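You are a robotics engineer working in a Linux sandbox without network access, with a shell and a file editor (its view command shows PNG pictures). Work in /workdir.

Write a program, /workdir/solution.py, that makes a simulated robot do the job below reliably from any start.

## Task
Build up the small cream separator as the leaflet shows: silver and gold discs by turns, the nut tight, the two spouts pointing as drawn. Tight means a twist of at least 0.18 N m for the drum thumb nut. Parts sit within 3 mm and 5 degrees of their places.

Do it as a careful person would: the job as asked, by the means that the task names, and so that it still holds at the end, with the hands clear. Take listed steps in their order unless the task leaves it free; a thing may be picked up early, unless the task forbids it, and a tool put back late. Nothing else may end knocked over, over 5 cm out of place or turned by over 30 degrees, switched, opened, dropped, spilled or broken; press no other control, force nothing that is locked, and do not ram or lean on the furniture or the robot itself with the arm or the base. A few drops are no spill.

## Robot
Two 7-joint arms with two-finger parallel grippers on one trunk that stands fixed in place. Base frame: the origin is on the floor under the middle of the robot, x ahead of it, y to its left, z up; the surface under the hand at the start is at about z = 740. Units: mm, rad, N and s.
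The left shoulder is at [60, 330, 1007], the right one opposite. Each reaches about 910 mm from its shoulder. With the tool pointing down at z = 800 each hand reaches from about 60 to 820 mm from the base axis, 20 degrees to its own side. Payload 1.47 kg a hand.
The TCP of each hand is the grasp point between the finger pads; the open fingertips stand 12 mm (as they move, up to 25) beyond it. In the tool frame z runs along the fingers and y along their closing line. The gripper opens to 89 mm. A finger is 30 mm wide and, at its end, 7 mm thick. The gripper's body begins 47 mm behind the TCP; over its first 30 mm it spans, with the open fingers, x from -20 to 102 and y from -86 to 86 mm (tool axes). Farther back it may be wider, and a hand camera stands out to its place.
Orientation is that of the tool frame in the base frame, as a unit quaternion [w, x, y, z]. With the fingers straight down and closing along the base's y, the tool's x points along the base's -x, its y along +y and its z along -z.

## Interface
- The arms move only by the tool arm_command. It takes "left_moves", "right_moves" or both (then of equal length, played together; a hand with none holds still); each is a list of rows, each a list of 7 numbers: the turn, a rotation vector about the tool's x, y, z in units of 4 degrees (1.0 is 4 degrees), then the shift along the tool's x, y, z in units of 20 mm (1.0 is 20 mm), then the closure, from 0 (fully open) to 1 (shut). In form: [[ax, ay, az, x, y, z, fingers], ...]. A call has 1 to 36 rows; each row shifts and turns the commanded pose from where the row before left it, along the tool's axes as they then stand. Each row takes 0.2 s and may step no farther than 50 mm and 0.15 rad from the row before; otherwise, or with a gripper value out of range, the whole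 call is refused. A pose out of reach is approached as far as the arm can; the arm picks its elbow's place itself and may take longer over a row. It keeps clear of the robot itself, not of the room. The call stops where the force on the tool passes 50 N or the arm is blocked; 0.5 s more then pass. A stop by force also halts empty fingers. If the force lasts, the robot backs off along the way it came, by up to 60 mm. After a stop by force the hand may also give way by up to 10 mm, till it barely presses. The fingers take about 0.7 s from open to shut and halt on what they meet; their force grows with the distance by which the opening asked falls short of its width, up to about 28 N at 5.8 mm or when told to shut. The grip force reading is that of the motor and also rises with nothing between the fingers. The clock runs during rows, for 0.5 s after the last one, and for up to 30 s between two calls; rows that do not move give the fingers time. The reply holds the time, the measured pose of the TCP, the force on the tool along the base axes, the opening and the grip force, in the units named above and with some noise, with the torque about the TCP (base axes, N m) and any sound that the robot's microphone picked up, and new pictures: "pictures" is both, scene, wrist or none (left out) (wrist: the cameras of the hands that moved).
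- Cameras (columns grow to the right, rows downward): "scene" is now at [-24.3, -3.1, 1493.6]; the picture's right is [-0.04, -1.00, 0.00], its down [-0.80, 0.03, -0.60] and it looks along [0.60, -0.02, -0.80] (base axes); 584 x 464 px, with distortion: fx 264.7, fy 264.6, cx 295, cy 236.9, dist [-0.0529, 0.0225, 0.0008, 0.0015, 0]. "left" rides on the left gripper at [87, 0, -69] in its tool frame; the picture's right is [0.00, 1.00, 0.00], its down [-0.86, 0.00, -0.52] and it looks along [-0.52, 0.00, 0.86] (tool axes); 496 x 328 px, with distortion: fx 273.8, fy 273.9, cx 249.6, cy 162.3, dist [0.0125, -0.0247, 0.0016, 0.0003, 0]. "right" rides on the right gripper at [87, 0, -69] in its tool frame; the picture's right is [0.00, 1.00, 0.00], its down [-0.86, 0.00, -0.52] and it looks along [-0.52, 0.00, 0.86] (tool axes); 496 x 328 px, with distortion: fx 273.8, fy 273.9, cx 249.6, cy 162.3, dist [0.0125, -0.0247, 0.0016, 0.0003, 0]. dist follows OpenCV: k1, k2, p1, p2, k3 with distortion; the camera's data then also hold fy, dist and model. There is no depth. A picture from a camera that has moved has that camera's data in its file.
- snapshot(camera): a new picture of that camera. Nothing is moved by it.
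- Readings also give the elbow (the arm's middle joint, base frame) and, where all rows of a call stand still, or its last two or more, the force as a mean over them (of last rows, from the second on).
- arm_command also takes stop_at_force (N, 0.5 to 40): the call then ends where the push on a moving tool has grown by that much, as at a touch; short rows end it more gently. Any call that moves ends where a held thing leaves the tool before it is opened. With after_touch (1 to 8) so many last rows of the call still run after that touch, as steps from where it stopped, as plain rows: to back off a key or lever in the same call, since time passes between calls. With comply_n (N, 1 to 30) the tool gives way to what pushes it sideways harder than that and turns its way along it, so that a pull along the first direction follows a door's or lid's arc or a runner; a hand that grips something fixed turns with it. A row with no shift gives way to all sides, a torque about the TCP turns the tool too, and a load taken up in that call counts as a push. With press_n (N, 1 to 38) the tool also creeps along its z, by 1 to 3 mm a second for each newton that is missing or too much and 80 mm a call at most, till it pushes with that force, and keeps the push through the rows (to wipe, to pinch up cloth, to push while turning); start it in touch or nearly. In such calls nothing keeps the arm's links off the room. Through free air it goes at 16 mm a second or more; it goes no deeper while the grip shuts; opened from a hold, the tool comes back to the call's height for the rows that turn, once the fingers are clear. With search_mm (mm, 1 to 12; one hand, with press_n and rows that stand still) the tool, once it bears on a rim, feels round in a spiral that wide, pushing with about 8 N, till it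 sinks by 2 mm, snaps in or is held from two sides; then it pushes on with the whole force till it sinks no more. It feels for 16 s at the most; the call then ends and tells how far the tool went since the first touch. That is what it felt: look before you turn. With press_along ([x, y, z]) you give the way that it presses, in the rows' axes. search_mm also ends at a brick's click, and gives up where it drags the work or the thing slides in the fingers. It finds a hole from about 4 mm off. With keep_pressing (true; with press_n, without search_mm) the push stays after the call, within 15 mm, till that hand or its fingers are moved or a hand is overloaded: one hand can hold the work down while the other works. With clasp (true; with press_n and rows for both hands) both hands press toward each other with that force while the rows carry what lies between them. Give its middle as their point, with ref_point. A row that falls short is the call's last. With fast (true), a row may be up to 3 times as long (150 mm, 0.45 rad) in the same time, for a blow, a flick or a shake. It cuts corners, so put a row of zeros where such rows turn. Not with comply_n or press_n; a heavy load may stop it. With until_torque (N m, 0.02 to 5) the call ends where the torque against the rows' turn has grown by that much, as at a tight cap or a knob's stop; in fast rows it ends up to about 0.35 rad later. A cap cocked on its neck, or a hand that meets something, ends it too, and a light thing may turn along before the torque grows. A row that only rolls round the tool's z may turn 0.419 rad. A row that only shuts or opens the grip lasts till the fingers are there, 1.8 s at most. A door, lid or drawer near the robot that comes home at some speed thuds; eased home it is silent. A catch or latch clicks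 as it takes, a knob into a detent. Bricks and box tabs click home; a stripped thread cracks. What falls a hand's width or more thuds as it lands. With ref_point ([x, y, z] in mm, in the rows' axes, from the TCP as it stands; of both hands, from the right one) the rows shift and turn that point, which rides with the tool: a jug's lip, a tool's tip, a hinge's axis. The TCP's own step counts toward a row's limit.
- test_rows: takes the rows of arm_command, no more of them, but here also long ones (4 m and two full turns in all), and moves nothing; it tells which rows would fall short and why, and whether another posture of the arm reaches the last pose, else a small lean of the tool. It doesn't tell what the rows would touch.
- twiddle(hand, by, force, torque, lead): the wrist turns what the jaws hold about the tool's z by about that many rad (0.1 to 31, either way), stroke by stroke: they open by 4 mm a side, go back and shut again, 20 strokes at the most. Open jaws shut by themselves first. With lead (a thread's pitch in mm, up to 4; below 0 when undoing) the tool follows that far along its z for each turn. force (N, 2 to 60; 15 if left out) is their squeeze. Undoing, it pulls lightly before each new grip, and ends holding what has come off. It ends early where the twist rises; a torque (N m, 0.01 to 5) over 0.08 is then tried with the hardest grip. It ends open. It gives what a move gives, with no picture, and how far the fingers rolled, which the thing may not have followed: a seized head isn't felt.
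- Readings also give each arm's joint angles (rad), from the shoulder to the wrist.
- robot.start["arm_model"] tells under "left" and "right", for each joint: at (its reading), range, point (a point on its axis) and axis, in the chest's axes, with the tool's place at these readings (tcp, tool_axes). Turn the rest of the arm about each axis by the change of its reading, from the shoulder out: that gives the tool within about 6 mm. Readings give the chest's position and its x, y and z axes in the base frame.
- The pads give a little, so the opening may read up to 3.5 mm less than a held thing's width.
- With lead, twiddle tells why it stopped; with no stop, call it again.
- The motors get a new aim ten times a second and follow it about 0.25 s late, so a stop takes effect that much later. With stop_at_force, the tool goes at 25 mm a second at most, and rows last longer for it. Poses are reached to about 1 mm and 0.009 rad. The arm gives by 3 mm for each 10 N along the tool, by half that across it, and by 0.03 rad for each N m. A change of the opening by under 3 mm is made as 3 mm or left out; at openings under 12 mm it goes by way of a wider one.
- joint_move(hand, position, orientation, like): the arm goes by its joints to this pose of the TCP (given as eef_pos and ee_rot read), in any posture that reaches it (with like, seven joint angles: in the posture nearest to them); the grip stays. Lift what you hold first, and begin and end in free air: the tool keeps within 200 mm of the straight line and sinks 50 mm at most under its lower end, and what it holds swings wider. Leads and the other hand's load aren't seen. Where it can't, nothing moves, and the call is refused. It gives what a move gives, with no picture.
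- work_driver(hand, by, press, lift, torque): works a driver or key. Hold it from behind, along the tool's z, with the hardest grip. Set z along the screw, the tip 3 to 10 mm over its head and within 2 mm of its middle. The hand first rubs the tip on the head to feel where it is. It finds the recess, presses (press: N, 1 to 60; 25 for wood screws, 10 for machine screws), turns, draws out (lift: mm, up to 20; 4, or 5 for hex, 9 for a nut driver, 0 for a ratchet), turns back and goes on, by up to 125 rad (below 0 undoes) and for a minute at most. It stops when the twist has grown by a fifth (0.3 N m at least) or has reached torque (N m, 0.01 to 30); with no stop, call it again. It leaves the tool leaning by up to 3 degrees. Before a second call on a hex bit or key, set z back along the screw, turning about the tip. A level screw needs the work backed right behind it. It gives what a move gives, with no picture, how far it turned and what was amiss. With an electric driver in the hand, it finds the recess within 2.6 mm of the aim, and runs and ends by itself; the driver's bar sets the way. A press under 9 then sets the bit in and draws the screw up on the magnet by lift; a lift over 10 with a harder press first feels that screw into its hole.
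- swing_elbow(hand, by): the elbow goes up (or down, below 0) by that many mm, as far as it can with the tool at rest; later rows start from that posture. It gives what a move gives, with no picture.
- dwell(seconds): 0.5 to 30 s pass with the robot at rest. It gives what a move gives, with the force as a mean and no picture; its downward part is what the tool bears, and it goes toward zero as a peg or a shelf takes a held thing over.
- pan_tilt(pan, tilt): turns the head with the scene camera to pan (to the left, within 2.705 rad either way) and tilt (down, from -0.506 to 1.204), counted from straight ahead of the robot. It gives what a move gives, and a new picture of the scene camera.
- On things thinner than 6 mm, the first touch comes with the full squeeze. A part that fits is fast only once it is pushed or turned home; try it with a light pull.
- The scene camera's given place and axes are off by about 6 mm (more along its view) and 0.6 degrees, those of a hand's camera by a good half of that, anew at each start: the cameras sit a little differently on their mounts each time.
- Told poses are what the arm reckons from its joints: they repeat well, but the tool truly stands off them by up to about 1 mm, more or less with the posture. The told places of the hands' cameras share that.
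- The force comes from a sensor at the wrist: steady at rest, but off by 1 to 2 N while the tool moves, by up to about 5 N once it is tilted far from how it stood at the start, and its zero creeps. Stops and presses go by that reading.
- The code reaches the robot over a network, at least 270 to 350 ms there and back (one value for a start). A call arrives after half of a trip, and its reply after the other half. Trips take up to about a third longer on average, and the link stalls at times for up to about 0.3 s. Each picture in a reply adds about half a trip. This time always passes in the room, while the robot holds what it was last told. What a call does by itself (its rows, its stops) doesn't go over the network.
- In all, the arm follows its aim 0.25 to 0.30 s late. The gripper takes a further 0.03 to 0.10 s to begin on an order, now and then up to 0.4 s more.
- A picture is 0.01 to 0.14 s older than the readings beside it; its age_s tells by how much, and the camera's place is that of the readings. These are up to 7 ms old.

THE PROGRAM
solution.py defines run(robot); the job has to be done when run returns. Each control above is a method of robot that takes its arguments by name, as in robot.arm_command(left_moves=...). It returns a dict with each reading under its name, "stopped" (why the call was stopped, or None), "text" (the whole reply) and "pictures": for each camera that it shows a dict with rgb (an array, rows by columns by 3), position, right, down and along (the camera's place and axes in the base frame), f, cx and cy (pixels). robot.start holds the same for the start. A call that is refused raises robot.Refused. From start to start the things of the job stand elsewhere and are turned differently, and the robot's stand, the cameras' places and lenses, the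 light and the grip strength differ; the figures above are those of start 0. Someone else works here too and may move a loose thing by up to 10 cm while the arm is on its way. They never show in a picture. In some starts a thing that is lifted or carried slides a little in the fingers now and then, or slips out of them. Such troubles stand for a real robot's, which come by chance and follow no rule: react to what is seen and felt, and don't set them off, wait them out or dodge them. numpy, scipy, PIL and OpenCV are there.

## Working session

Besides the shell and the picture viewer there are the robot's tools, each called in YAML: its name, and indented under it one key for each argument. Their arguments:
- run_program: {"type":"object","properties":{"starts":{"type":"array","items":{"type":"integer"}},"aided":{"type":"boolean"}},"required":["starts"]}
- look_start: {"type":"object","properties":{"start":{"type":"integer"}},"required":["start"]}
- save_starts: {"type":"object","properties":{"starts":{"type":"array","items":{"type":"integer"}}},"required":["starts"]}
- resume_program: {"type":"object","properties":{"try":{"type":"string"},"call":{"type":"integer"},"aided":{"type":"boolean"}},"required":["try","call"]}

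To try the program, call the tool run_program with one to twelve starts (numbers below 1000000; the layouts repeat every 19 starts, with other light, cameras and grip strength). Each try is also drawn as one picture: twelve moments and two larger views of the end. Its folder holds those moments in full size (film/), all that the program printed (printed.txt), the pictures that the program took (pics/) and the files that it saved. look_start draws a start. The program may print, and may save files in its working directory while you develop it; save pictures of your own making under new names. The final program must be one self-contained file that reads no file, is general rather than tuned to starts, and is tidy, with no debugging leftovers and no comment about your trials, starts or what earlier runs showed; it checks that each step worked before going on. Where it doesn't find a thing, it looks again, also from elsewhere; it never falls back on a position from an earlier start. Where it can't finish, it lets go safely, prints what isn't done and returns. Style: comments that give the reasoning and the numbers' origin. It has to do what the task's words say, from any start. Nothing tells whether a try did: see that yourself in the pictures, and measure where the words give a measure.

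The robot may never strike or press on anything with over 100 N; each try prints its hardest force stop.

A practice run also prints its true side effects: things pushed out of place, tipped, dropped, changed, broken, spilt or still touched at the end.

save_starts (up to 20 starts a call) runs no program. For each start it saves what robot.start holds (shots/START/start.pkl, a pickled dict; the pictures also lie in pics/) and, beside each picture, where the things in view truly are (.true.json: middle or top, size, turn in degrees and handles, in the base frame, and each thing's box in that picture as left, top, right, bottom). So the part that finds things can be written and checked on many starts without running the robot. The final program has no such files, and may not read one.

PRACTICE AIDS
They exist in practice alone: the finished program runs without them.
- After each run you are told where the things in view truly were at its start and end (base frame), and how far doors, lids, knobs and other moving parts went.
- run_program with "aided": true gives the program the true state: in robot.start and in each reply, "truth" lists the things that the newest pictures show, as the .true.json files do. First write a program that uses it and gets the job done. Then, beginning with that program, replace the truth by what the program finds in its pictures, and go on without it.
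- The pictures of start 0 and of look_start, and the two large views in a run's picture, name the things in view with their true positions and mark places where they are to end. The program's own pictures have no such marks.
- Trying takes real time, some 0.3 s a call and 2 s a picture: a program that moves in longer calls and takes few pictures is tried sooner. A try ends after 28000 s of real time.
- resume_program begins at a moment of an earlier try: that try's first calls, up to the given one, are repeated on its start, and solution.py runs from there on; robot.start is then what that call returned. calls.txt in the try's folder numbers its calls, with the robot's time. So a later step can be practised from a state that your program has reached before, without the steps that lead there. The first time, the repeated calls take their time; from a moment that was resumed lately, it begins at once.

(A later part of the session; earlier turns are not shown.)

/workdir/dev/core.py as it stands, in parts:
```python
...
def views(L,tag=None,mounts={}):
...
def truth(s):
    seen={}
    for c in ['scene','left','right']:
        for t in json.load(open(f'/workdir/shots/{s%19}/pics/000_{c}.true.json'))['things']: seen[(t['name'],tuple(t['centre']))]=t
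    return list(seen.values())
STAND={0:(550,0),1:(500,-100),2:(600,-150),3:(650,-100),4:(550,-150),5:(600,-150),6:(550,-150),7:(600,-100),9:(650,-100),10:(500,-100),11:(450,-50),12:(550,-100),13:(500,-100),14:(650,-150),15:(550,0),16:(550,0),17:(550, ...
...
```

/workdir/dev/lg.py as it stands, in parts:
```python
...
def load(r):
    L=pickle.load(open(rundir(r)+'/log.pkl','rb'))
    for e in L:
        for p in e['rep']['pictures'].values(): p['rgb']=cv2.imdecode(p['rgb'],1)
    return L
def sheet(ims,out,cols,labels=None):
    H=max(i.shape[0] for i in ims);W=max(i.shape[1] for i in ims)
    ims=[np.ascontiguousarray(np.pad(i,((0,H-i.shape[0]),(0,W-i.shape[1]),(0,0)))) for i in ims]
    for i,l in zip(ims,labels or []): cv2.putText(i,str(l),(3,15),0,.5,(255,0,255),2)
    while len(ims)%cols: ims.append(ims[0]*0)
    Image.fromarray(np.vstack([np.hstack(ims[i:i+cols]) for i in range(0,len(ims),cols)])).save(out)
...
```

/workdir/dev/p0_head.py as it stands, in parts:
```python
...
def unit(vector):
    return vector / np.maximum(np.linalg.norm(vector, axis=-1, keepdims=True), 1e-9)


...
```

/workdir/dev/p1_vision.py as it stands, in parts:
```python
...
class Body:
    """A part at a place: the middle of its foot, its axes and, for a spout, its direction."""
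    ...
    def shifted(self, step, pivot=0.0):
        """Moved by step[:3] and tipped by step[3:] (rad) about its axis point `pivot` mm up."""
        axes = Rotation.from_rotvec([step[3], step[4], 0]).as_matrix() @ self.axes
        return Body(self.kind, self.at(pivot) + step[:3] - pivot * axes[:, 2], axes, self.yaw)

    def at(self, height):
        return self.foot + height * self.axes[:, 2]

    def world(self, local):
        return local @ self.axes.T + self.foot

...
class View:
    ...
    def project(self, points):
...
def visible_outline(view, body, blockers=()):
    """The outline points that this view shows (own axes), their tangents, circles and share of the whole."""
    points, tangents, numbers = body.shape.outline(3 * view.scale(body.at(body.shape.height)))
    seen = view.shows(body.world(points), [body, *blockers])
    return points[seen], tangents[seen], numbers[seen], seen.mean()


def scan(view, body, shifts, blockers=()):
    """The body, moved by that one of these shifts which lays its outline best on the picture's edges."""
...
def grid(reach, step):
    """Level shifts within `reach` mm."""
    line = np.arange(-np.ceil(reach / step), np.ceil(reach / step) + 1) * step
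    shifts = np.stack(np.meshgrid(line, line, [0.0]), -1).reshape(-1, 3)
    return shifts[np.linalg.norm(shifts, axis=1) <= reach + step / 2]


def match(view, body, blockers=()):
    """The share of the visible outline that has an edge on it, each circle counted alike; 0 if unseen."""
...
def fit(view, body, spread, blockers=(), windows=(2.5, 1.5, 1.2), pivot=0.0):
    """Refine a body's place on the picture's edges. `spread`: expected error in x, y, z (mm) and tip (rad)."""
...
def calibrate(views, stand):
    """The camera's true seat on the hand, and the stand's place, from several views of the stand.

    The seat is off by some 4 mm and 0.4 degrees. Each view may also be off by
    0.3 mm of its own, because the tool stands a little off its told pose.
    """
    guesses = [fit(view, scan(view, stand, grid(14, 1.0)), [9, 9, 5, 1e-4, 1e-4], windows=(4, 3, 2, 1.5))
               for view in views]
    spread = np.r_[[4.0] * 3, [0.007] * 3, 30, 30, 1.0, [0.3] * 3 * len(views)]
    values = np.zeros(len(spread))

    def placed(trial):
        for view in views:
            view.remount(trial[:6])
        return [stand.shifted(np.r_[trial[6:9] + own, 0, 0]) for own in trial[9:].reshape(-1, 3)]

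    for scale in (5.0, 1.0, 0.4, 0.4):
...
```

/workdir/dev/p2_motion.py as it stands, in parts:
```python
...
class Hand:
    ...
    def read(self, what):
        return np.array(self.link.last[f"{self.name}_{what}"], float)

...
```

```bash
cd /workdir; cat dev/p2_motion.py; cat dev/hook.py; cat dev/e4.py; cat dev/lg.py; cat dev/core.py; cat dev/cal1.py
```

```text
OPEN = 89.0
CAMERA = np.array([87.0, 0.0, -69.0])
SIGHT = np.array([-0.518, 0.0, 0.8555])


def between(way, step, turn):
    """Poses along the legs of `way`, at most `step` mm and `turn` degrees apart, without the first."""
    poses = []
    for start, end in zip(way[:-1], way[1:]):
        change = end - start
        count = int(np.ceil(max(np.linalg.norm(change[:3]) / step, abs(change[3:]).sum() / turn, 1e-6)))
        poses.extend(start + change * (k + 1) / count for k in range(count))
    return np.array(poses)


def hand_balls(gap):
    """Balls (x, y, z, radius in tool axes) that cover fingers, links, body and camera."""
    tip, half = finger_reach(gap), gap / 2
    pairs = [(10, half + 3.5, tip - 5, 6), (-10, half + 3.5, tip - 5, 6), (0, half + 6, tip - 22, 15),
             (0, half + 8, tip - 45, 14), (0, 40 + 0.42 * gap, -45 - 0.27 * gap, 13),
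             (0, 27, -72, 29), (0, 18, -115, 38)]
    singles = [(0, 0, -72, 28), (0, 0, -160, 44), (0, 0, -205, 45), (0, 0, -250, 52),
               (93, 0, -83, 23), (60, 0, -105, 10)]
    return np.array(singles + [(x, side * y, z, r) for x, y, z, r in pairs for side in (-1, 1)], float)


class Hand:
    """One arm: where it can go, and the calls that move it."""

    def __init__(self, link, name):
        self.link, self.name = link, name
        self.side = 1 if name == "left" else -1
        start = link.robot.start
        self.shoulder = (np.array(start["chest position"], float)
                         + np.array(start["arm_model"][name]["point"][0]) @ np.array(start["chest axes"]))
        self.mount = np.zeros(6)
        self.opening = OPEN
        self.aim = self.pose()

    def read(self, what):
        return np.array(self.link.last[f"{self.name}_{what}"], float)

    def pose(self):
        point = self.read("eef_pos")
        axes = Rotation.from_quat(np.roll(self.read("ee_rot"), -1)).as_matrix()
        return pose_of(point, axes, self.outward(point))

    def gap(self):
        return float(self.read("finger_gap"))

    def outward(self, point):
        """The heading straight away from the shoulder, where the last joint is in mid range."""
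        return bearing(point[..., :3] - self.shoulder)

    def posture(self, poses):
        """Wrist, elbow, the wrist's bend and the last joint's turn, with the elbow up.

        From arm_model: the wrist lies 247 mm behind the TCP and 76 mm off the
        tool's axis, the upper arm is 298 mm long, the forearm 351 mm, and the
        forearm's own axis dips by 12.75 degrees from that line.
        """
        axes = tool_axes(poses)
        along, behind = axes[..., 2], poses[:, :3] - 247 * axes[..., 2]
        forearm = unit(behind - self.shoulder)
        for _ in range(3):
            across = forearm - along * (forearm * along).sum(1, keepdims=True)
            wrists = behind - 76 * unit(across)
            span = wrists - self.shoulder
            length = np.clip(np.linalg.norm(span, axis=1), 100, 648)
            dip = (np.arcsin(unit(span)[:, 2])
                   - np.arccos((length ** 2 + 351 ** 2 - 298 ** 2) / (2 * 351 * length)))[:, None]
            level = toward(bearing(span))
            elbows = wrists - 351 * (level * np.cos(dip) + UP * np.sin(dip))
            forearm = level * np.cos(dip - 0.2225) + UP * np.sin(dip - 0.2225)
        turn = np.degrees(np.arccos(np.clip((unit(across) * axes[..., 0]).sum(1), -1, 1)))
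        return wrists, elbows, np.linalg.norm(across, axis=1), turn

    def slack(self, poses):
        """How many mm of reach are left; negative where a pose is not to be used.

        Shoulder to wrist spans 180 to 648 mm and the last joint 175 degrees each
        way; the ends are shunned, and so is a straight wrist, which may flip over.
        """
        wrists, _, bend, turn = self.posture(poses)
        span = np.linalg.norm(wrists - self.shoulder, axis=1)
        turn = np.maximum(turn, abs(poses[:, 3] - self.outward(poses)))
        return np.minimum.reduce([640 - span, span - 235, 3 * (150 - turn), 200 * (bend - 0.25)])

    def balls(self, poses, gap, load=None):
        """Middles and radii of balls that cover the hand, its load and the forearm."""
        local = hand_balls(gap) if load is None else np.vstack([hand_balls(gap), load])
        middles = poses[:, None, :3] + np.einsum("nij,kj->nki", tool_axes(poses), local[:, :3])
        wrists, elbows = self.posture(poses)[:2]
        forearm = wrists[:, None] + (elbows - wrists)[:, None] * np.array([0, 0.2, 0.4, 0.6])[:, None]
        return np.concatenate([middles, forearm], 1), np.r_[local[:, 3], np.full(4, 55.0)]

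    def command(self, poses, **options):
        """Send rows through these poses. True if nothing stopped them or kept them short."""
        closure = float(np.clip(1 - self.opening / OPEN, 0, 1))
        chain = np.vstack([self.aim, poses])
        axes = tool_axes(chain)
        turns = Rotation.from_matrix(axes[:-1].transpose(0, 2, 1) @ axes[1:]).as_rotvec(degrees=True)
        shifts = np.einsum("nji,nj->ni", axes[:-1], np.diff(chain[:, :3], axis=0))
        rows = np.c_[turns / 4, shifts / 20, np.full(len(turns), closure)].tolist()
        for first in range(0, len(rows), 36):
            now = {key: value for key, value in options.items() if key != "pictures" or first + 36 >= len(rows)}
            reply = self.link.call("arm_command", **{f"{self.name}_moves": rows[first:first + 36]}, **now)
            if reply["stopped"] or "out of reach" in reply["text"]:
                self.aim = self.pose()
                return False
        # The joints stick by up to half a millimetre, so a reading corrects the aim only in part.
        drift = self.pose() - chain[-1]
        drift[3] = wrap(drift[3])
        self.aim = chain[-1] + (drift if "press_n" in options or "comply_n" in options else 0.25 * drift)
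        return True

    def move(self, *way, step=35.0, settle=2, **options):
        """Go through these poses. Still rows at the end let the arm catch up with its aim."""
        poses = between([self.aim, *way], step, 7.5)
        return self.command(np.vstack([poses] + [poses[-1]] * settle), **options)

    def set_opening(self, opening):
        self.opening = min(opening, OPEN)
        self.command(np.array([self.aim] * 2))

    def view(self):
        """What the hand's camera sees: the last reply's picture if there is one, else a new one."""
        pictures = self.link.last.get("pictures") or {}
        if self.name not in pictures:
            pictures = self.link.call("snapshot", camera=self.name)["pictures"]
        return View(pictures[self.name], self.mount, self.pose(), self.gap())

    def sighting(self, point, distance, heading, lean):
        """The pose whose camera looks straight at a point from this far."""
        pose = np.r_[0, 0, 0, heading, lean, 0.0]
        pose[:3] = point - tool_axes(pose) @ (CAMERA + distance * SIGHT)
        return pose

    def home(self):
        """Beside the work and 300 mm over the table, out of the other arm's way."""
        return np.r_[self.shoulder[:2] + (280, self.side * 230), TABLE + 330, self.side * 40, 0, 0]

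    def unwind(self, pose):
        """Go there by the joints, into the posture with the elbow up and the last joint centred."""
        angle = -self.side * np.radians(self.outward(pose))
        swing = self.side * np.radians(pose[3] - self.outward(pose))
        quaternion = np.roll(Rotation.from_matrix(tool_axes(pose)).as_quat(), 1)
        self.link.call("joint_move", hand=self.name, position=pose[:3].tolist(), orientation=quaternion.tolist(),
                       like=[angle, 0.0, 0.0, 2.0, 0.0, 1.2, swing])
        self.aim = self.pose()


class Link:
    """The robot, and the newest of each of its readings."""

    def __init__(self, robot):
        self.robot, self.last = robot, dict(robot.start)

    def call(self, control, **arguments):
        reply = getattr(self.robot, control)(**arguments)
        self.last = {**self.last, "pictures": {}, **reply}
        return reply


# ---- development wrapper ----
import pickle, traceback, time
LOG = []
TAG = [""]
class Spy:
    def __init__(s, robot):
        s._r = robot; s.start = robot.start; s.Refused = robot.Refused; s.n = 0
    def __getattr__(s, name):
        def f(**k):
            r = getattr(s._r, name)(**k); s.n += 1
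            rec = {a: b for a, b in r.items() if a != "pictures"}
            rec["pictures"] = {c: {a: (cv2.imencode(".png", b)[1] if a == "rgb" else b) for a, b in p.items()} for c, p in (r.get("pictures") or {}).items()}
            LOG.append(dict(n=s.n, call=name, args=k, rep=rec, tag=TAG[0]))
            if "out of reach" in r["text"]:
                print("  SHORT", s.n, [l[:230] for l in r["text"].split("\n") if "out of reach" in l])
            return r
        return f
def dbg(*a):
    print(f"[{len(LOG)}]", *[np.round(v, 2) if isinstance(v, (np.ndarray, float, np.floating)) else v for v in a])
np.set_printoptions(suppress=True, linewidth=200)
_run = run
def run(robot):
    try:
        _run(Spy(robot))
    except Exception:
        print(traceback.format_exc())
    finally:
        pickle.dump(LOG, open("log.pkl", "wb"))
        print("calls", len(LOG), "cpu", round(time.process_time(), 1))


def run(robot):
    link = Link(robot)
    L, R = Hand(link, "left"), Hand(link, "right")
    for h in (L, R): h.unwind(h.home())
    TAG[0] = "scene"
    for pan in (0.25, -0.4):
        rep = link.call("pan_tilt", pan=pan, tilt=0.92)
    v = View(rep["pictures"]["scene"]); r, g, b = v.rgb.transpose(2, 0, 1)
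    yy, xx = np.nonzero((r > 1.9 * g) & (r > 1.9 * b) & (r > 50) & (g < 1.35 * b + 5))
    P = v.on_level(np.c_[xx, yy], 810)
    P = P[(P[:, 0] > 380) & (P[:, 0] < 720) & (P[:, 1] > -300) & (P[:, 1] < 120)]
    S = np.r_[np.median(P, 0)[:2] + [20, -8], 845.0]; dbg("stand", S)
    for h, spots in ((L, [(430, 270), (740, 250), (560, 0)]), (R, [(430, -160), (480, -500), (720, -450), (720, -110)])):
        TAG[0] = "survey"
        for x, y in spots:
            pt = np.array([x, y, TABLE]); p = h.sighting(pt, 450, h.outward(pt), 31)
            h.move(p, step=48, pictures="wrist")
        TAG[0] = "finger"
        for o in (50, 10, 89):
            h.opening = o; h.command(np.array([h.aim] * 3), pictures="wrist")
        TAG[0] = "cal"
        for swing in (-75, 0, 75):
            c = [h.sighting(S, d, h.outward(S) + swing * k, lean) for k in (1, .8, .6) for lean in (0, 10, 20, 28, 36, 45) for d in (170,)]
            c = np.array(c); ok = h.slack(c) > 5
            if not ok.any(): continue
            k = np.argmax(ok) // 6; c = c[6 * k:6 * k + 6][ok[6 * k:6 * k + 6]]
            for p in ([c[0], c[-1]] if swing else [c[-1], c[len(c) // 2], c[0]]):
                h.move(p, pictures="wrist"); 
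        if h is R:
            TAG[0] = "leaf"
            pt = S + [235, -375, -50]; h.move(raised(h.aim, 60), h.sighting(pt, 260, 0, 55), pictures="wrist")
        h.move(raised(h.aim, 30) + [-60, 0, 0, 0, 0, 0], h.home(), step=48)
import os; os.environ['OMP_NUM_THREADS']='1'; os.environ['OPENBLAS_NUM_THREADS']='1'
import pickle,glob,json,numpy as np,cv2
from PIL import Image
np.set_printoptions(precision=2,suppress=True,linewidth=200)
def rundir(r):
    r=str(r); a,_,b=r.partition(':'); return glob.glob(f'/workdir/runs/{int(a):03d}_start{b or "*"}')[0]
def load(r):
    L=pickle.load(open(rundir(r)+'/log.pkl','rb'))
    for e in L:
        for p in e['rep']['pictures'].values(): p['rgb']=cv2.imdecode(p['rgb'],1)
    return L
def sheet(ims,out,cols,labels=None):
    H=max(i.shape[0] for i in ims);W=max(i.shape[1] for i in ims)
    ims=[np.ascontiguousarray(np.pad(i,((0,H-i.shape[0]),(0,W-i.shape[1]),(0,0)))) for i in ims]
    for i,l in zip(ims,labels or []): cv2.putText(i,str(l),(3,15),0,.5,(255,0,255),2)
    while len(ims)%cols: ims.append(ims[0]*0)
    Image.fromarray(np.vstack([np.hstack(ims[i:i+cols]) for i in range(0,len(ims),cols)])).save(out)
if __name__=='__main__':
    import sys
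    # lg.py run sel scale cols [crop]
    L=load(sys.argv[1]); sel=sys.argv[2].split(','); sc=float(sys.argv[3]); cols=int(sys.argv[4])
    rng=[range(int(s.split('-')[0]),int(s.split('-')[1])+1) for s in sel if '-' in s]
    crop=[int(v) for v in sys.argv[5].split(',')] if len(sys.argv)>5 else None
    ims=[];lab=[]
    for e in L:
        if e['tag'] in sel or str(e['n']) in sel or any(e['n'] in r for r in rng):
            for c,p in e['rep']['pictures'].items():
                im=p['rgb']
                if crop: im=im[crop[1]:crop[3],crop[0]:crop[2]]
                ims.append(cv2.resize(im,None,fx=sc,fy=sc,interpolation=cv2.INTER_CUBIC if sc>=1 else cv2.INTER_AREA)); lab.append(f"{e['n']} {e['tag']}")
    sheet(ims,'/workdir/tmp/a.png',cols,lab)
from lg import *
for f in sorted(glob.glob('/workdir/dev/p[0-9]_*.py')): exec(compile(open(f).read(),f,'exec'))
def tool_of(rep,h):
    p=np.array(rep[h+'_eef_pos'],float); return pose_of(p,Rotation.from_quat(np.roll(rep[h+'_ee_rot'],-1)).as_matrix(),0)
def views(L,tag=None,mounts={}):
    out=[]; last={}
    for e in L:
        last={**last,**e['rep']}
        for c,p in e['rep']['pictures'].items():
            if tag is None or e['tag']==tag:
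                v=View(p) if c=='scene' else View(p,mounts.get(c,np.zeros(6)),tool_of(last,c),last[c+'_finger_gap'])
                v.cam=c; v.n=e['n']; out.append(v)
    return out
def truth(s):
    seen={}
    for c in ['scene','left','right']:
        for t in json.load(open(f'/workdir/shots/{s%19}/pics/000_{c}.true.json'))['things']: seen[(t['name'],tuple(t['centre']))]=t
    return list(seen.values())
STAND={0:(550,0),1:(500,-100),2:(600,-150),3:(650,-100),4:(550,-150),5:(600,-150),6:(550,-150),7:(600,-100),9:(650,-100),10:(500,-100),11:(450,-50),12:(550,-100),13:(500,-100),14:(650,-150),15:(550,0),16:(550,0),17:(550,-50),18:(600,-100)}
SURV=[1,3,4,5,6,7,9,10,11,13,16,18]
from core import *
import time
res={}
def finger_lines(gap,P):
    tip=finger_reach(gap); out=[]
    for s in (-1,1):
        t=np.linspace(0,1,14)[:,None]
        out.append((np.array([-15,s*gap/2,tip-6])*(1-t)+t*np.array([-15,s*gap/2,tip-24]),np.array([0,0,1.])))
        out.append((np.array([-10,s*gap/2,tip])*(1-t)+t*np.array([10,s*gap/2,tip]),np.array([1.,0,0])))
        out.append((np.array([15,s*(gap/2+7),tip-4])*(1-t)+t*np.array([15,s*(gap/2+7),tip-9]),np.array([0,0,1.])))
    return out
for s in SURV:
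    L=load(f'7:{s}')
    for h in ('left','right'):
        V=[v for v in views(L,'cal') if v.cam==h]; t=time.time()
        m,st,q,own=calibrate(V,Body('stand',[STAND[s][0]+3,STAND[s][1]-2,740]))
        res[s,h]=m
        o=[]
        for v in V[:]:
            A=tool_axes(v.tool); oo=[]
            for pts,tan in finger_lines(v.gap,0):
                w=pts@A.T+v.tool[:3]; f,n,g=v.edges(w,np.tile(A@tan,(len(w),1)),4); oo.append(np.median(((f-v.project(w))*n).sum(1)))
            o.append(oo)
        print(s,h[0],len(V),m[:3],np.degrees(m[3:]),st.foot-[*STAND[s],740],round(q,2),'own',round(abs(own).max(),2),'fing',np.median(o,0))
pickle.dump(res,open('mounts.pkl','wb'))
```

```bash
cd /workdir; ls runs; ls start0/pics; cd dev; python3 lg.py 7:1 finger,cal 1 3
```

```text
002_start14
003_start0
004_start0
005_start0
006_start14
007_start1
007_start10
007_start11
007_start13
007_start16
007_start18
007_start3
007_start4
007_start5
007_start6
007_start7
007_start9
000_left.json
000_left.png
000_right.json
000_right.png
000_scene.json
000_scene.png
```

View /workdir/tmp/a.png

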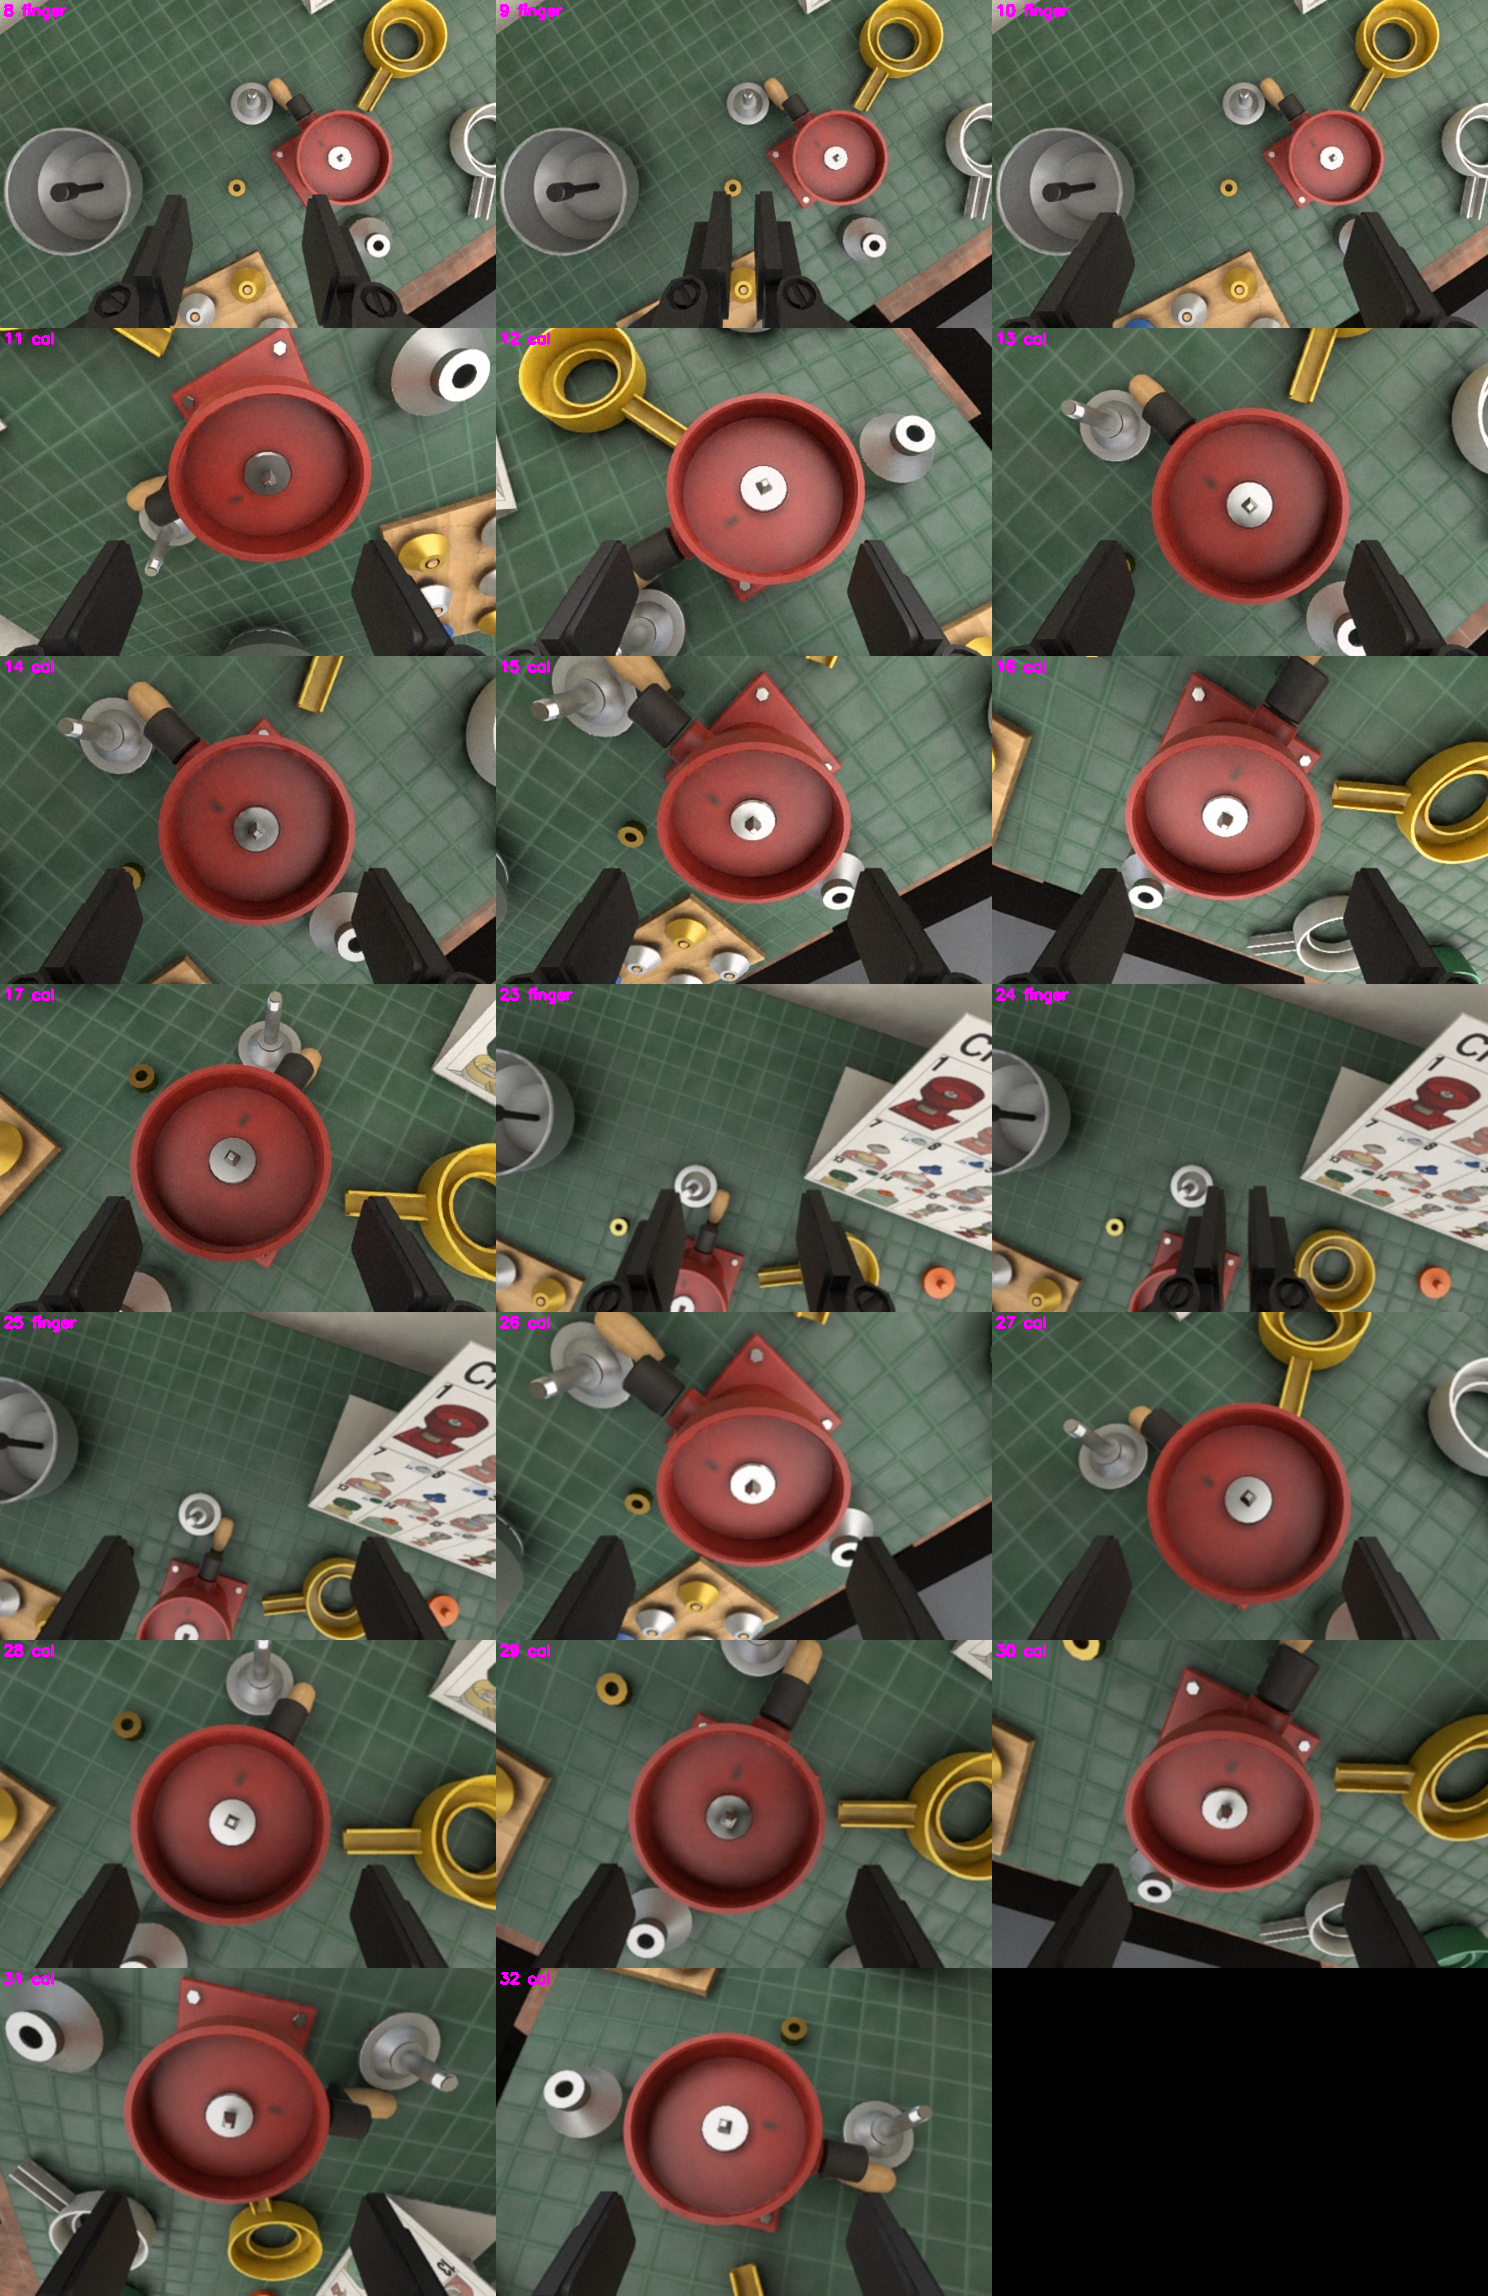

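View /workdir/start0/pics/000_scene.png

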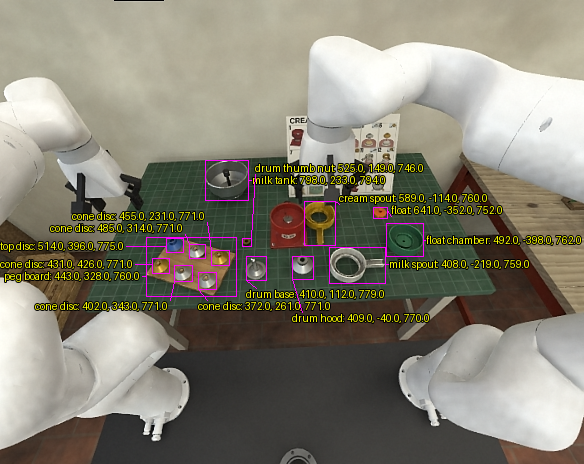

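```bash
cd /workdir/dev; cat >> core.py <<'EOF'
def overlay(v,bodies,sc=3,half=None,centre=None,blockers=(),color=(0,255,255)):
    im=cv2.resize(v.rgb.clip(0,255).astype(np.uint8),None,fx=sc,fy=sc,interpolation=cv2.INTER_CUBIC)
    for b in bodies:
        pts,_,_,_=visible_outline(v,b,blockers)
        for p in (v.project(b.world(pts))+.5)*sc-.5:
            cv2.circle(im,tuple(int(x) for x in np.round(p)),0 if sc<3 else 1,color,-1)
    if half:
        c=v.project((bodies[0].at(bodies[0].shape.height*.8) if centre is None else centre)[None])[0]*sc
        im=cv2.getRectSubPix(im,(int(2*half*sc),int(2*half*sc)),tuple(float(x) for x in np.round(c)))
    return im
EOF
cat > cal2.py <<'EOF'
from core import *
import sys
s=int(sys.argv[1]); h=sys.argv[2]
L=load(f'7:{s}')
V=[v for v in views(L,'cal') if v.cam==h]
m,st,q,own=calibrate(V,Body('stand',[STAND[s][0]+3,STAND[s][1]-2,740]))
print(m[:3],np.degrees(m[3:]),st.foot,q,own.reshape(-1,3))
B=[st.shifted(np.r_[o,0,0]) for o in own.reshape(-1,3)]
print([round(match(v,b),2) for v,b in zip(V,B)])
sheet([overlay(v,[b],2.4,110) for v,b in zip(V,B)][:6],'/workdir/tmp/a.png',3)
EOF
python3 cal1.py
```

```text
1 l 7 [0.8  1.37 3.8 ] [-0.08  0.16 -0.12] [-0.68  0.01 -0.03] 0.79 own 0.2 fing [-1.3   0.65 -0.45 -0.78 -2.54 -1.48]
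1 r 7 [ 0.97 -6.44  4.45] [-1.3   0.45  0.38] [ 0.41  0.29 -1.64] 0.48 own 0.73 fing [ 0.18  1.32  0.25  0.45  1.45 -1.65]
3 l 7 [-0.96  7.14  0.14] [ 1.34  0.43 -0.18] [ 2.21  0.68 -1.41] 0.38 own 0.94 fing [-3.23 -2.25 -0.22  2.44  3.29  0.4 ]
3 r 7 [-1.69  0.34  1.89] [-0.25  0.39  0.31] [ 0.11 -1.49 -0.99] 0.8 own 0.21 fing [-1.34 -0.16 -0.34 -1.54 -1.48 -1.77]
4 l 7 [ 5.71 -0.03  3.53] [-0.44 -0.9  -0.16] [-0.76  1.01 -0.62] 0.53 own 1.4 fing [-1.51  1.01 -0.05 -1.41 -1.09 -0.69]
4 r 7 [2.92 3.13 0.48] [-0.75  0.16  0.15] [ 0.7   0.38 -0.63] 0.81 own 0.17 fing [ 1.15  0.69  2.26  0.11  1.21 -0.86]
5 l 7 [-0.35  6.98 -0.86] [ 0.89 -0.24  0.08] [-0.49 -1.65  1.71] 0.41 own 1.94 fing [-0.45 -0.12  0.26 -2.73  0.17 -0.61]
5 r 7 [2.13 1.58 0.32] [ 0.17  0.04 -0.08] [-1.51  0.4   0.06] 0.83 own 0.7 fing [ 0.49  2.05  1.46  1.16 -0.62  0.69]
6 l 7 [-0.38  1.24 -3.05] [-0.04 -0.11 -0.06] [-0.86  0.98  0.74] 0.64 own 0.24 fing [-0.11 -0.03 -0.98 -0.35  0.19  0.66]
6 r 7 [-3.18 -1.44 -0.55] [-0.33  0.08  0.13] [ 0.15  0.37 -0.3 ] 0.82 own 0.68 fing [ 1.89  2.    2.78  0.91 -0.06 -0.21]
7 l 7 [-0.45 -0.26 -1.32] [-0.16  0.1   0.07] [0.05 0.18 0.01] 0.79 own 0.23 fing [ 1.16  1.73  1.8   0.66 -0.81 -0.15]
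7 r 7 [1.52 2.3  2.41] [-0.21  0.12 -0.04] [ 0.68 -0.72 -1.  ] 0.8 own 0.28 fing [-0.76 -0.83  0.2  -0.74 -1.07 -1.33]
9 l 7 [ 3.28 -1.2  -1.53] [-0.47  0.05 -0.06] [-0.78  1.73  2.38] 0.36 own 1.03 fing [ 0.1  -0.12 -1.64 -0.19  0.16  2.04]
9 r 7 [-0.62  2.9   2.88] [-0.35 -0.16 -0.18] [-0.34 -0.84 -0.82] 0.76 own 0.23 fing [-0.57  0.24  0.54 -1.14 -1.68 -1.2 ]
10 l 7 [ 0.43 -3.57 -1.56] [-0.23  0.08  0.03] [-0.06 -0.52  0.28] 0.76 own 0.16 fing [ 0.32  1.05  0.83 -0.76 -1.58 -1.45]
10 r 7 [ 1.08  5.74 -1.9 ] [0.48 0.24 0.08] [0.63 0.3  0.53] 0.4 own 0.55 fing [ 1.13  1.27  1.51  1.33 -0.29  0.26]
11 l 7 [ 1.19  1.38 -1.02] [ 0.01 -0.14  0.03] [-1.13 -0.12  0.39] 0.57 own 0.32 fing [-0.49  0.36  0.15  0.29  0.17 -0.49]
11 r 7 [ 0.95 -0.68  4.29] [-0.22  0.17  0.2 ] [-0.27  0.47 -0.74] 0.77 own 0.6 fing [ 1.32  0.76  1.55  0.47  0.45 -0.15]
13 l 7 [0.96 3.13 3.81] [ 0.06  0.14 -0.21] [0.23 1.84 0.05] 0.62 own 0.63 fing [-2.17  2.41 -1.05 -1.33 -0.05 -1.6 ]
13 r 7 [ 0.43 -0.57  0.88] [-0.    0.07 -0.14] [ 2.5   1.17 -1.63] 0.43 own 1.45 fing [ 2.42 -1.42  1.47  0.48  0.13  0.09]
16 l 7 [ 1.18 -1.34 -2.84] [-0.3  -0.47  0.12] [ 1.86 -1.8   1.24] 0.51 own 1.33 fing [-1.13  0.1  -0.57 -0.92  1.   -1.01]
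16 r 7 [ 0.68 -4.42  4.25] [-0.86 -0.2  -0.31] [-0.99  0.36 -1.64] 0.43 own 0.86 fing [ 1.39  0.85  2.28 -0.49  1.28 -1.75]
18 l 7 [ 0.24 -2.3   3.3 ] [-0.19  0.18  0.04] [ 0.63 -1.07  0.2 ] 0.8 own 0.31 fing [ 0.8   0.61  2.31 -1.58 -1.79 -1.99]
18 r 7 [0.54 1.57 2.12] [0.16 0.09 0.03] [-0.66 -0.32 -0.49] 0.77 own 0.24 fing [-0.71  0.77 -0.06  0.18 -1.46 -0.4 ]
```

```bash
cd /workdir/dev; python3 cal2.py 3 left
```

```text
[-0.96  7.14  0.14] [ 1.34  0.43 -0.18] [652.21 -99.32 738.59] 0.3759433962264151 [[-0.02 -0.18  0.5 ]
 [ 0.08 -0.1   0.68]
 [-0.69 -0.46 -0.65]
 [-0.22  0.16 -0.3 ]
 [ 0.57  0.17  0.61]
 [ 0.25  0.1  -0.02]
 [ 0.03  0.3  -0.94]]
[0.38, 0.38, 0.65, 0.59, 0.41, 0.54, 0.68]
```

View /workdir/tmp/a.png

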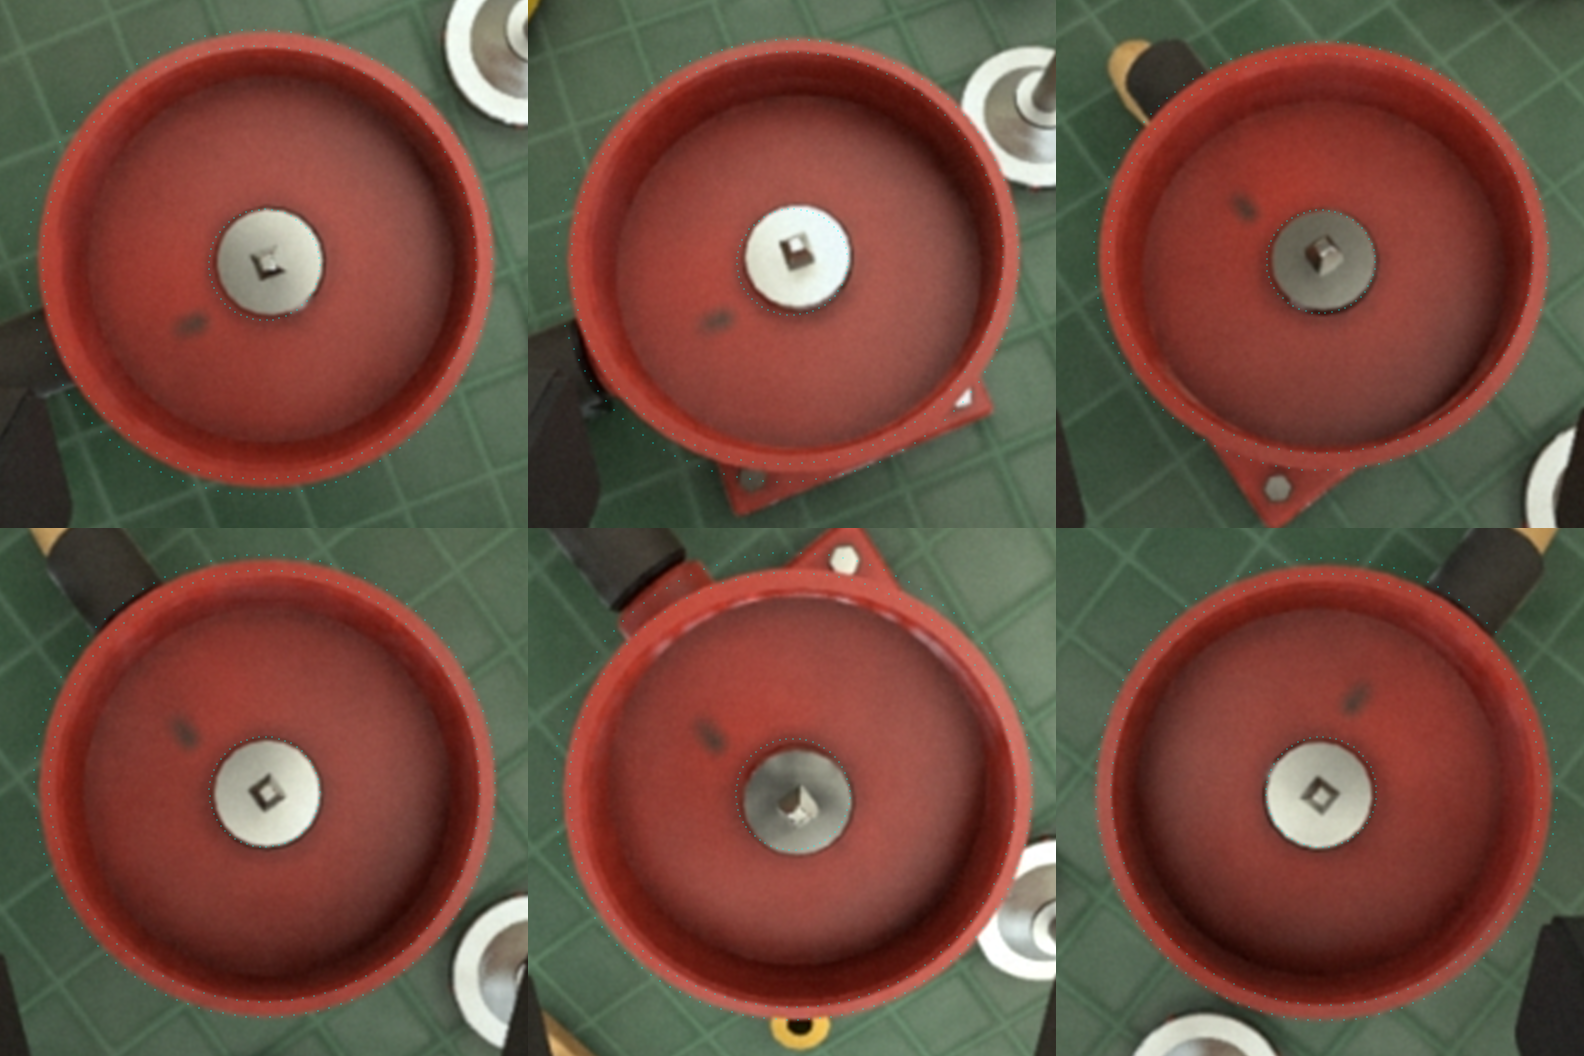

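```bash
cd /workdir/dev; python3 - <<'EOF'
s=open('p1_vision.py').read()
old=s[s.index("    guesses = [fit(view, scan("):s.index("    spread = np.r_[[4.0] * 3")]
new='''    guesses = []
    for view in views:
        depths = np.arange(-12, 12.1, 2)[:, None, None] * unit(stand.at(105) - view.eye)
        guess = scan(view, stand, (grid(14, 1.0) + depths).reshape(-1, 3))
        guesses.append(fit(view, guess, [2, 2, 2, 1e-4, 1e-4]))
'''
s=s.replace(old,new)
open('p1_vision.py','w').write(s)
EOF
time python3 cal1.py
```

```text
1 l 7 [1.12 1.37 3.81] [-0.09  0.03  0.04] [-0.69  0.09  0.03] 0.79 own 0.19 fing [-1.02  0.69 -0.28 -0.49 -2.54 -1.25]
1 r 7 [ 2.16 -2.68  3.76] [ 0.02  0.03 -0.1 ] [ 0.5   0.24 -0.66] 0.79 own 0.21 fing [ 1.5   1.06  2.4  -0.45 -0.16 -1.51]
3 l 7 [ 0.13  3.17 -4.43] [-0.05  0.    0.14] [ 0.93  0.58 -0.12] 0.8 own 0.49 fing [ 1.22  1.65  1.85 -0.36 -0.9  -1.33]
3 r 7 [-1.69  0.34  1.89] [-0.25  0.39  0.31] [ 0.11 -1.49 -0.99] 0.8 own 0.21 fing [-1.32 -0.15 -0.34 -1.53 -1.48 -1.77]
4 l 7 [3.19 1.17 4.42] [0.12 0.02 0.1 ] [-0.64  0.67  0.13] 0.81 own 0.39 fing [-0.26  0.6   0.49 -0.68 -3.3  -1.45]
4 r 7 [2.92 3.13 0.48] [-0.75  0.16  0.15] [ 0.7   0.38 -0.63] 0.81 own 0.17 fing [ 1.15  0.69  2.25  0.12  1.21 -0.86]
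5 l 7 [-0.44  2.6   4.74] [-0.05 -0.18  0.05] [-0.05 -1.73  0.64] 0.8 own 0.44 fing [-0.94 -1.73 -0.35 -2.7  -2.35 -0.56]
5 r 7 [2.13 1.58 0.32] [ 0.17  0.04 -0.08] [-1.51  0.4   0.06] 0.83 own 0.7 fing [ 0.49  2.05  1.45  1.17 -0.61  0.69]
6 l 7 [-0.11  0.55  8.59] [-0.26 -0.19 -0.17] [-0.39  0.42  0.39] 0.8 own 0.2 fing [ 0.16  1.29  0.61  0.68 -2.8  -0.2 ]
6 r 7 [-3.18 -1.44 -0.55] [-0.33  0.08  0.12] [ 0.15  0.37 -0.3 ] 0.81 own 0.68 fing [ 1.88  2.    2.78  0.9  -0.06 -0.22]
7 l 7 [-0.46 -0.26 -1.32] [-0.16  0.1   0.07] [0.05 0.18 0.01] 0.79 own 0.23 fing [ 1.17  1.74  1.8   0.66 -0.81 -0.14]
7 r 7 [1.52 2.3  2.41] [-0.21  0.12 -0.05] [ 0.68 -0.72 -1.  ] 0.8 own 0.28 fing [-0.75 -0.83  0.2  -0.75 -1.07 -1.34]
9 l 7 [3.45 1.03 5.7 ] [ 0.38 -0.08  0.04] [ 0.72 -0.45  0.41] 0.75 own 0.18 fing [ 0.94  1.9   2.29 -0.71 -0.44 -1.4 ]
9 r 7 [-0.62  2.91  2.88] [-0.35 -0.16 -0.18] [-0.34 -0.84 -0.82] 0.76 own 0.23 fing [-0.61  0.22  0.53 -1.13 -1.69 -1.2 ]
10 l 7 [ 0.43 -3.6  -1.56] [-0.24  0.08  0.02] [-0.07 -0.52  0.28] 0.75 own 0.16 fing [ 0.32  1.03  0.82 -0.79 -1.59 -1.49]
10 r 7 [ 1.39  4.14 -1.39] [-0.1   0.18 -0.05] [ 0.59  0.12 -0.36] 0.77 own 0.18 fing [ 0.83  0.4   1.42  0.19 -0.17 -0.84]
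11 l 7 [ 1.19  1.32 10.48] [-0.   -0.16  0.  ] [ 0.09 -0.51  0.06] 0.78 own 0.33 fing [ 0.33  1.68  1.75 -1.95 -1.65 -2.91]
11 r 7 [ 0.96 -0.68  4.29] [-0.22  0.17  0.2 ] [-0.27  0.47 -0.75] 0.77 own 0.6 fing [ 1.32  0.77  1.54  0.46  0.45 -0.15]
13 l 7 [1.15 2.2  4.63] [-0.18  0.01 -0.11] [ 0.42  2.11 -0.39] 0.78 own 0.57 fing [-1.54  2.4  -0.51 -1.36 -0.29 -1.4 ]
13 r 7 [ 1.92  0.14 -5.08] [-0.07 -0.12 -0.05] [ 0.77  0.49 -1.06] 0.77 own 0.26 fing [ 2.03  1.02  2.92  0.48  0.87 -0.52]
16 l 7 [-0.72 -0.75 -7.62] [-0.17  0.01  0.02] [ 0.17 -0.79  0.4 ] 0.81 own 0.23 fing [-0.83  0.38  0.02 -1.24 -2.14 -2.51]
16 r 7 [ 0.61 -1.68  4.32] [ 0.15 -0.19 -0.01] [-0.58  0.5  -1.01] 0.81 own 0.22 fing [1.08 1.   1.5  1.89 1.91 1.23]
18 l 7 [ 0.23 -2.33  3.3 ] [-0.2   0.18  0.04] [ 0.63 -1.07  0.2 ] 0.8 own 0.31 fing [ 0.82  0.62  2.36 -1.59 -1.77 -1.91]
18 r 7 [0.54 1.57 2.12] [0.16 0.09 0.03] [-0.66 -0.32 -0.49] 0.77 own 0.24 fing [-0.71  0.77 -0.06  0.17 -1.46 -0.39]
real	1m40.402s
user	1m28.592s
sys	0m14.398s
```

```bash
cd /workdir/dev; ls ../runs/007_start1; python3 - <<'EOF'
from core import *
for t in truth(1): print(t)
EOF
python3 lg.py 7:4 survey,scene,leaf 1 3
```

```text
calls.txt
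film
film.png
log.pkl
pics
printed.txt
solution.py
{'name': 'drum base', 'centre': [636.0, -55.0, 779.0], 'size': [68.0, 68.0, 78.0], 'yaw': 158.0, 'tilt': 0, 'foot_top_z': [740.0, 819.0], 'box': [261, 201, 294, 241]}
{'name': 'cone disc', 'centre': [413.0, 195.0, 771.0], 'size': [56.0, 56.0, 17.0], 'yaw': -96.0, 'tilt': 0, 'foot_top_z': [762.0, 779.0], 'box': [438, 80, 480, 118]}
{'name': 'cone disc', 'centre': [335.0, 292.0, 771.0], 'size': [56.0, 56.0, 17.0], 'yaw': -96.0, 'tilt': 0, 'foot_top_z': [762.0, 779.0]}
{'name': 'cone disc', 'centre': [316.0, 117.0, 771.0], 'size': [56.0, 56.0, 17.0], 'yaw': -96.0, 'tilt': 0, 'foot_top_z': [762.0, 779.0], 'box': [404, -2, 452, 48]}
{'name': 'cone disc', 'centre': [403.0, 107.0, 771.0], 'size': [56.0, 56.0, 17.0], 'yaw': -96.0, 'tilt': 0, 'foot_top_z': [762.0, 779.0], 'box': [380, 72, 422, 111]}
{'name': 'cone disc', 'centre': [325.0, 204.0, 771.0], 'size': [56.0, 56.0, 17.0], 'yaw': -96.0, 'tilt': 0, 'foot_top_z': [762.0, 779.0], 'box': [468, 9, 507, 57]}
{'name': 'top disc', 'centre': [422.0, 282.0, 775.0], 'size': [57.0, 57.0, 27.0], 'yaw': -96.0, 'tilt': 0, 'foot_top_z': [762.0, 789.0], 'box': [493, 92, 508, 125]}
{'name': 'drum hood', 'centre': [362.0, -87.0, 770.0], 'size': [68.0, 68.0, 60.0], 'yaw': -31.0, 'tilt': 0, 'foot_top_z': [740.0, 800.0], 'box': [240, 31, 291, 88]}
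{'name': 'milk spout', 'centre': [354.0, -312.0, 759.0], 'size': [180.0, 114.0, 38.0], 'yaw': 140.0, 'tilt': 0, 'foot_top_z': [740.0, 778.0], 'box': [34, -8, 140, 117]}
{'name': 'cream spout', 'centre': [572.0, -277.0, 759.0], 'size': [180.0, 114.0, 38.0], 'yaw': 118.0, 'tilt': 0, 'foot_top_z': [740.0, 778.0], 'box': [99, 157, 199, 225]}
{'name': 'float chamber', 'centre': [372.0, -524.0, 762.0], 'size': [114.0, 114.0, 45.0], 'yaw': -131.0, 'tilt': 0, 'foot_top_z': [740.0, 785.0], 'box': [-8, 58, 1, 102]}
{'name': 'float', 'centre': [615.0, -474.0, 752.0], 'size': [50.0, 50.0, 24.0], 'yaw': -20.0, 'tilt': 0, 'foot_top_z': [740.0, 764.0], 'box': [37, 188, 68, 212]}
{'name': 'milk tank', 'centre': [659.0, 218.0, 794.0], 'size': [166.0, 166.0, 108.0], 'yaw': -96.0, 'tilt': 0, 'foot_top_z': [740.0, 848.0], 'box': [385, 197, 496, 288]}
{'name': 'drum thumb nut', 'centre': [537.0, 39.0, 746.0], 'size': [27.0, 27.0, 13.0], 'yaw': -44.0, 'tilt': 0, 'foot_top_z': [740.0, 753.0], 'box': [326, 157, 343, 175]}
{'name': 'separator stand crank', 'centre': [602.0, -100.0, 781.0], 'handles': [[623.0, -100.0, 760.0]], 'moves': 'turns', 'axis': [1.0, 0.0, 0.0], 'pivot': [568.0, -100.0, 806.0], 'now': 0.0, 'shut_open': [0.0, 360.0], 'box': [245, 216, 261, 223]}
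{'name': 'peg board', 'centre': [369.0, 199.0, 760.0], 'size': [250.0, 160.0, 40.0], 'yaw': -96.0, 'tilt': 0, 'foot_top_z': [740.0, 780.0], 'box': [362, -8, 508, 127]}
```

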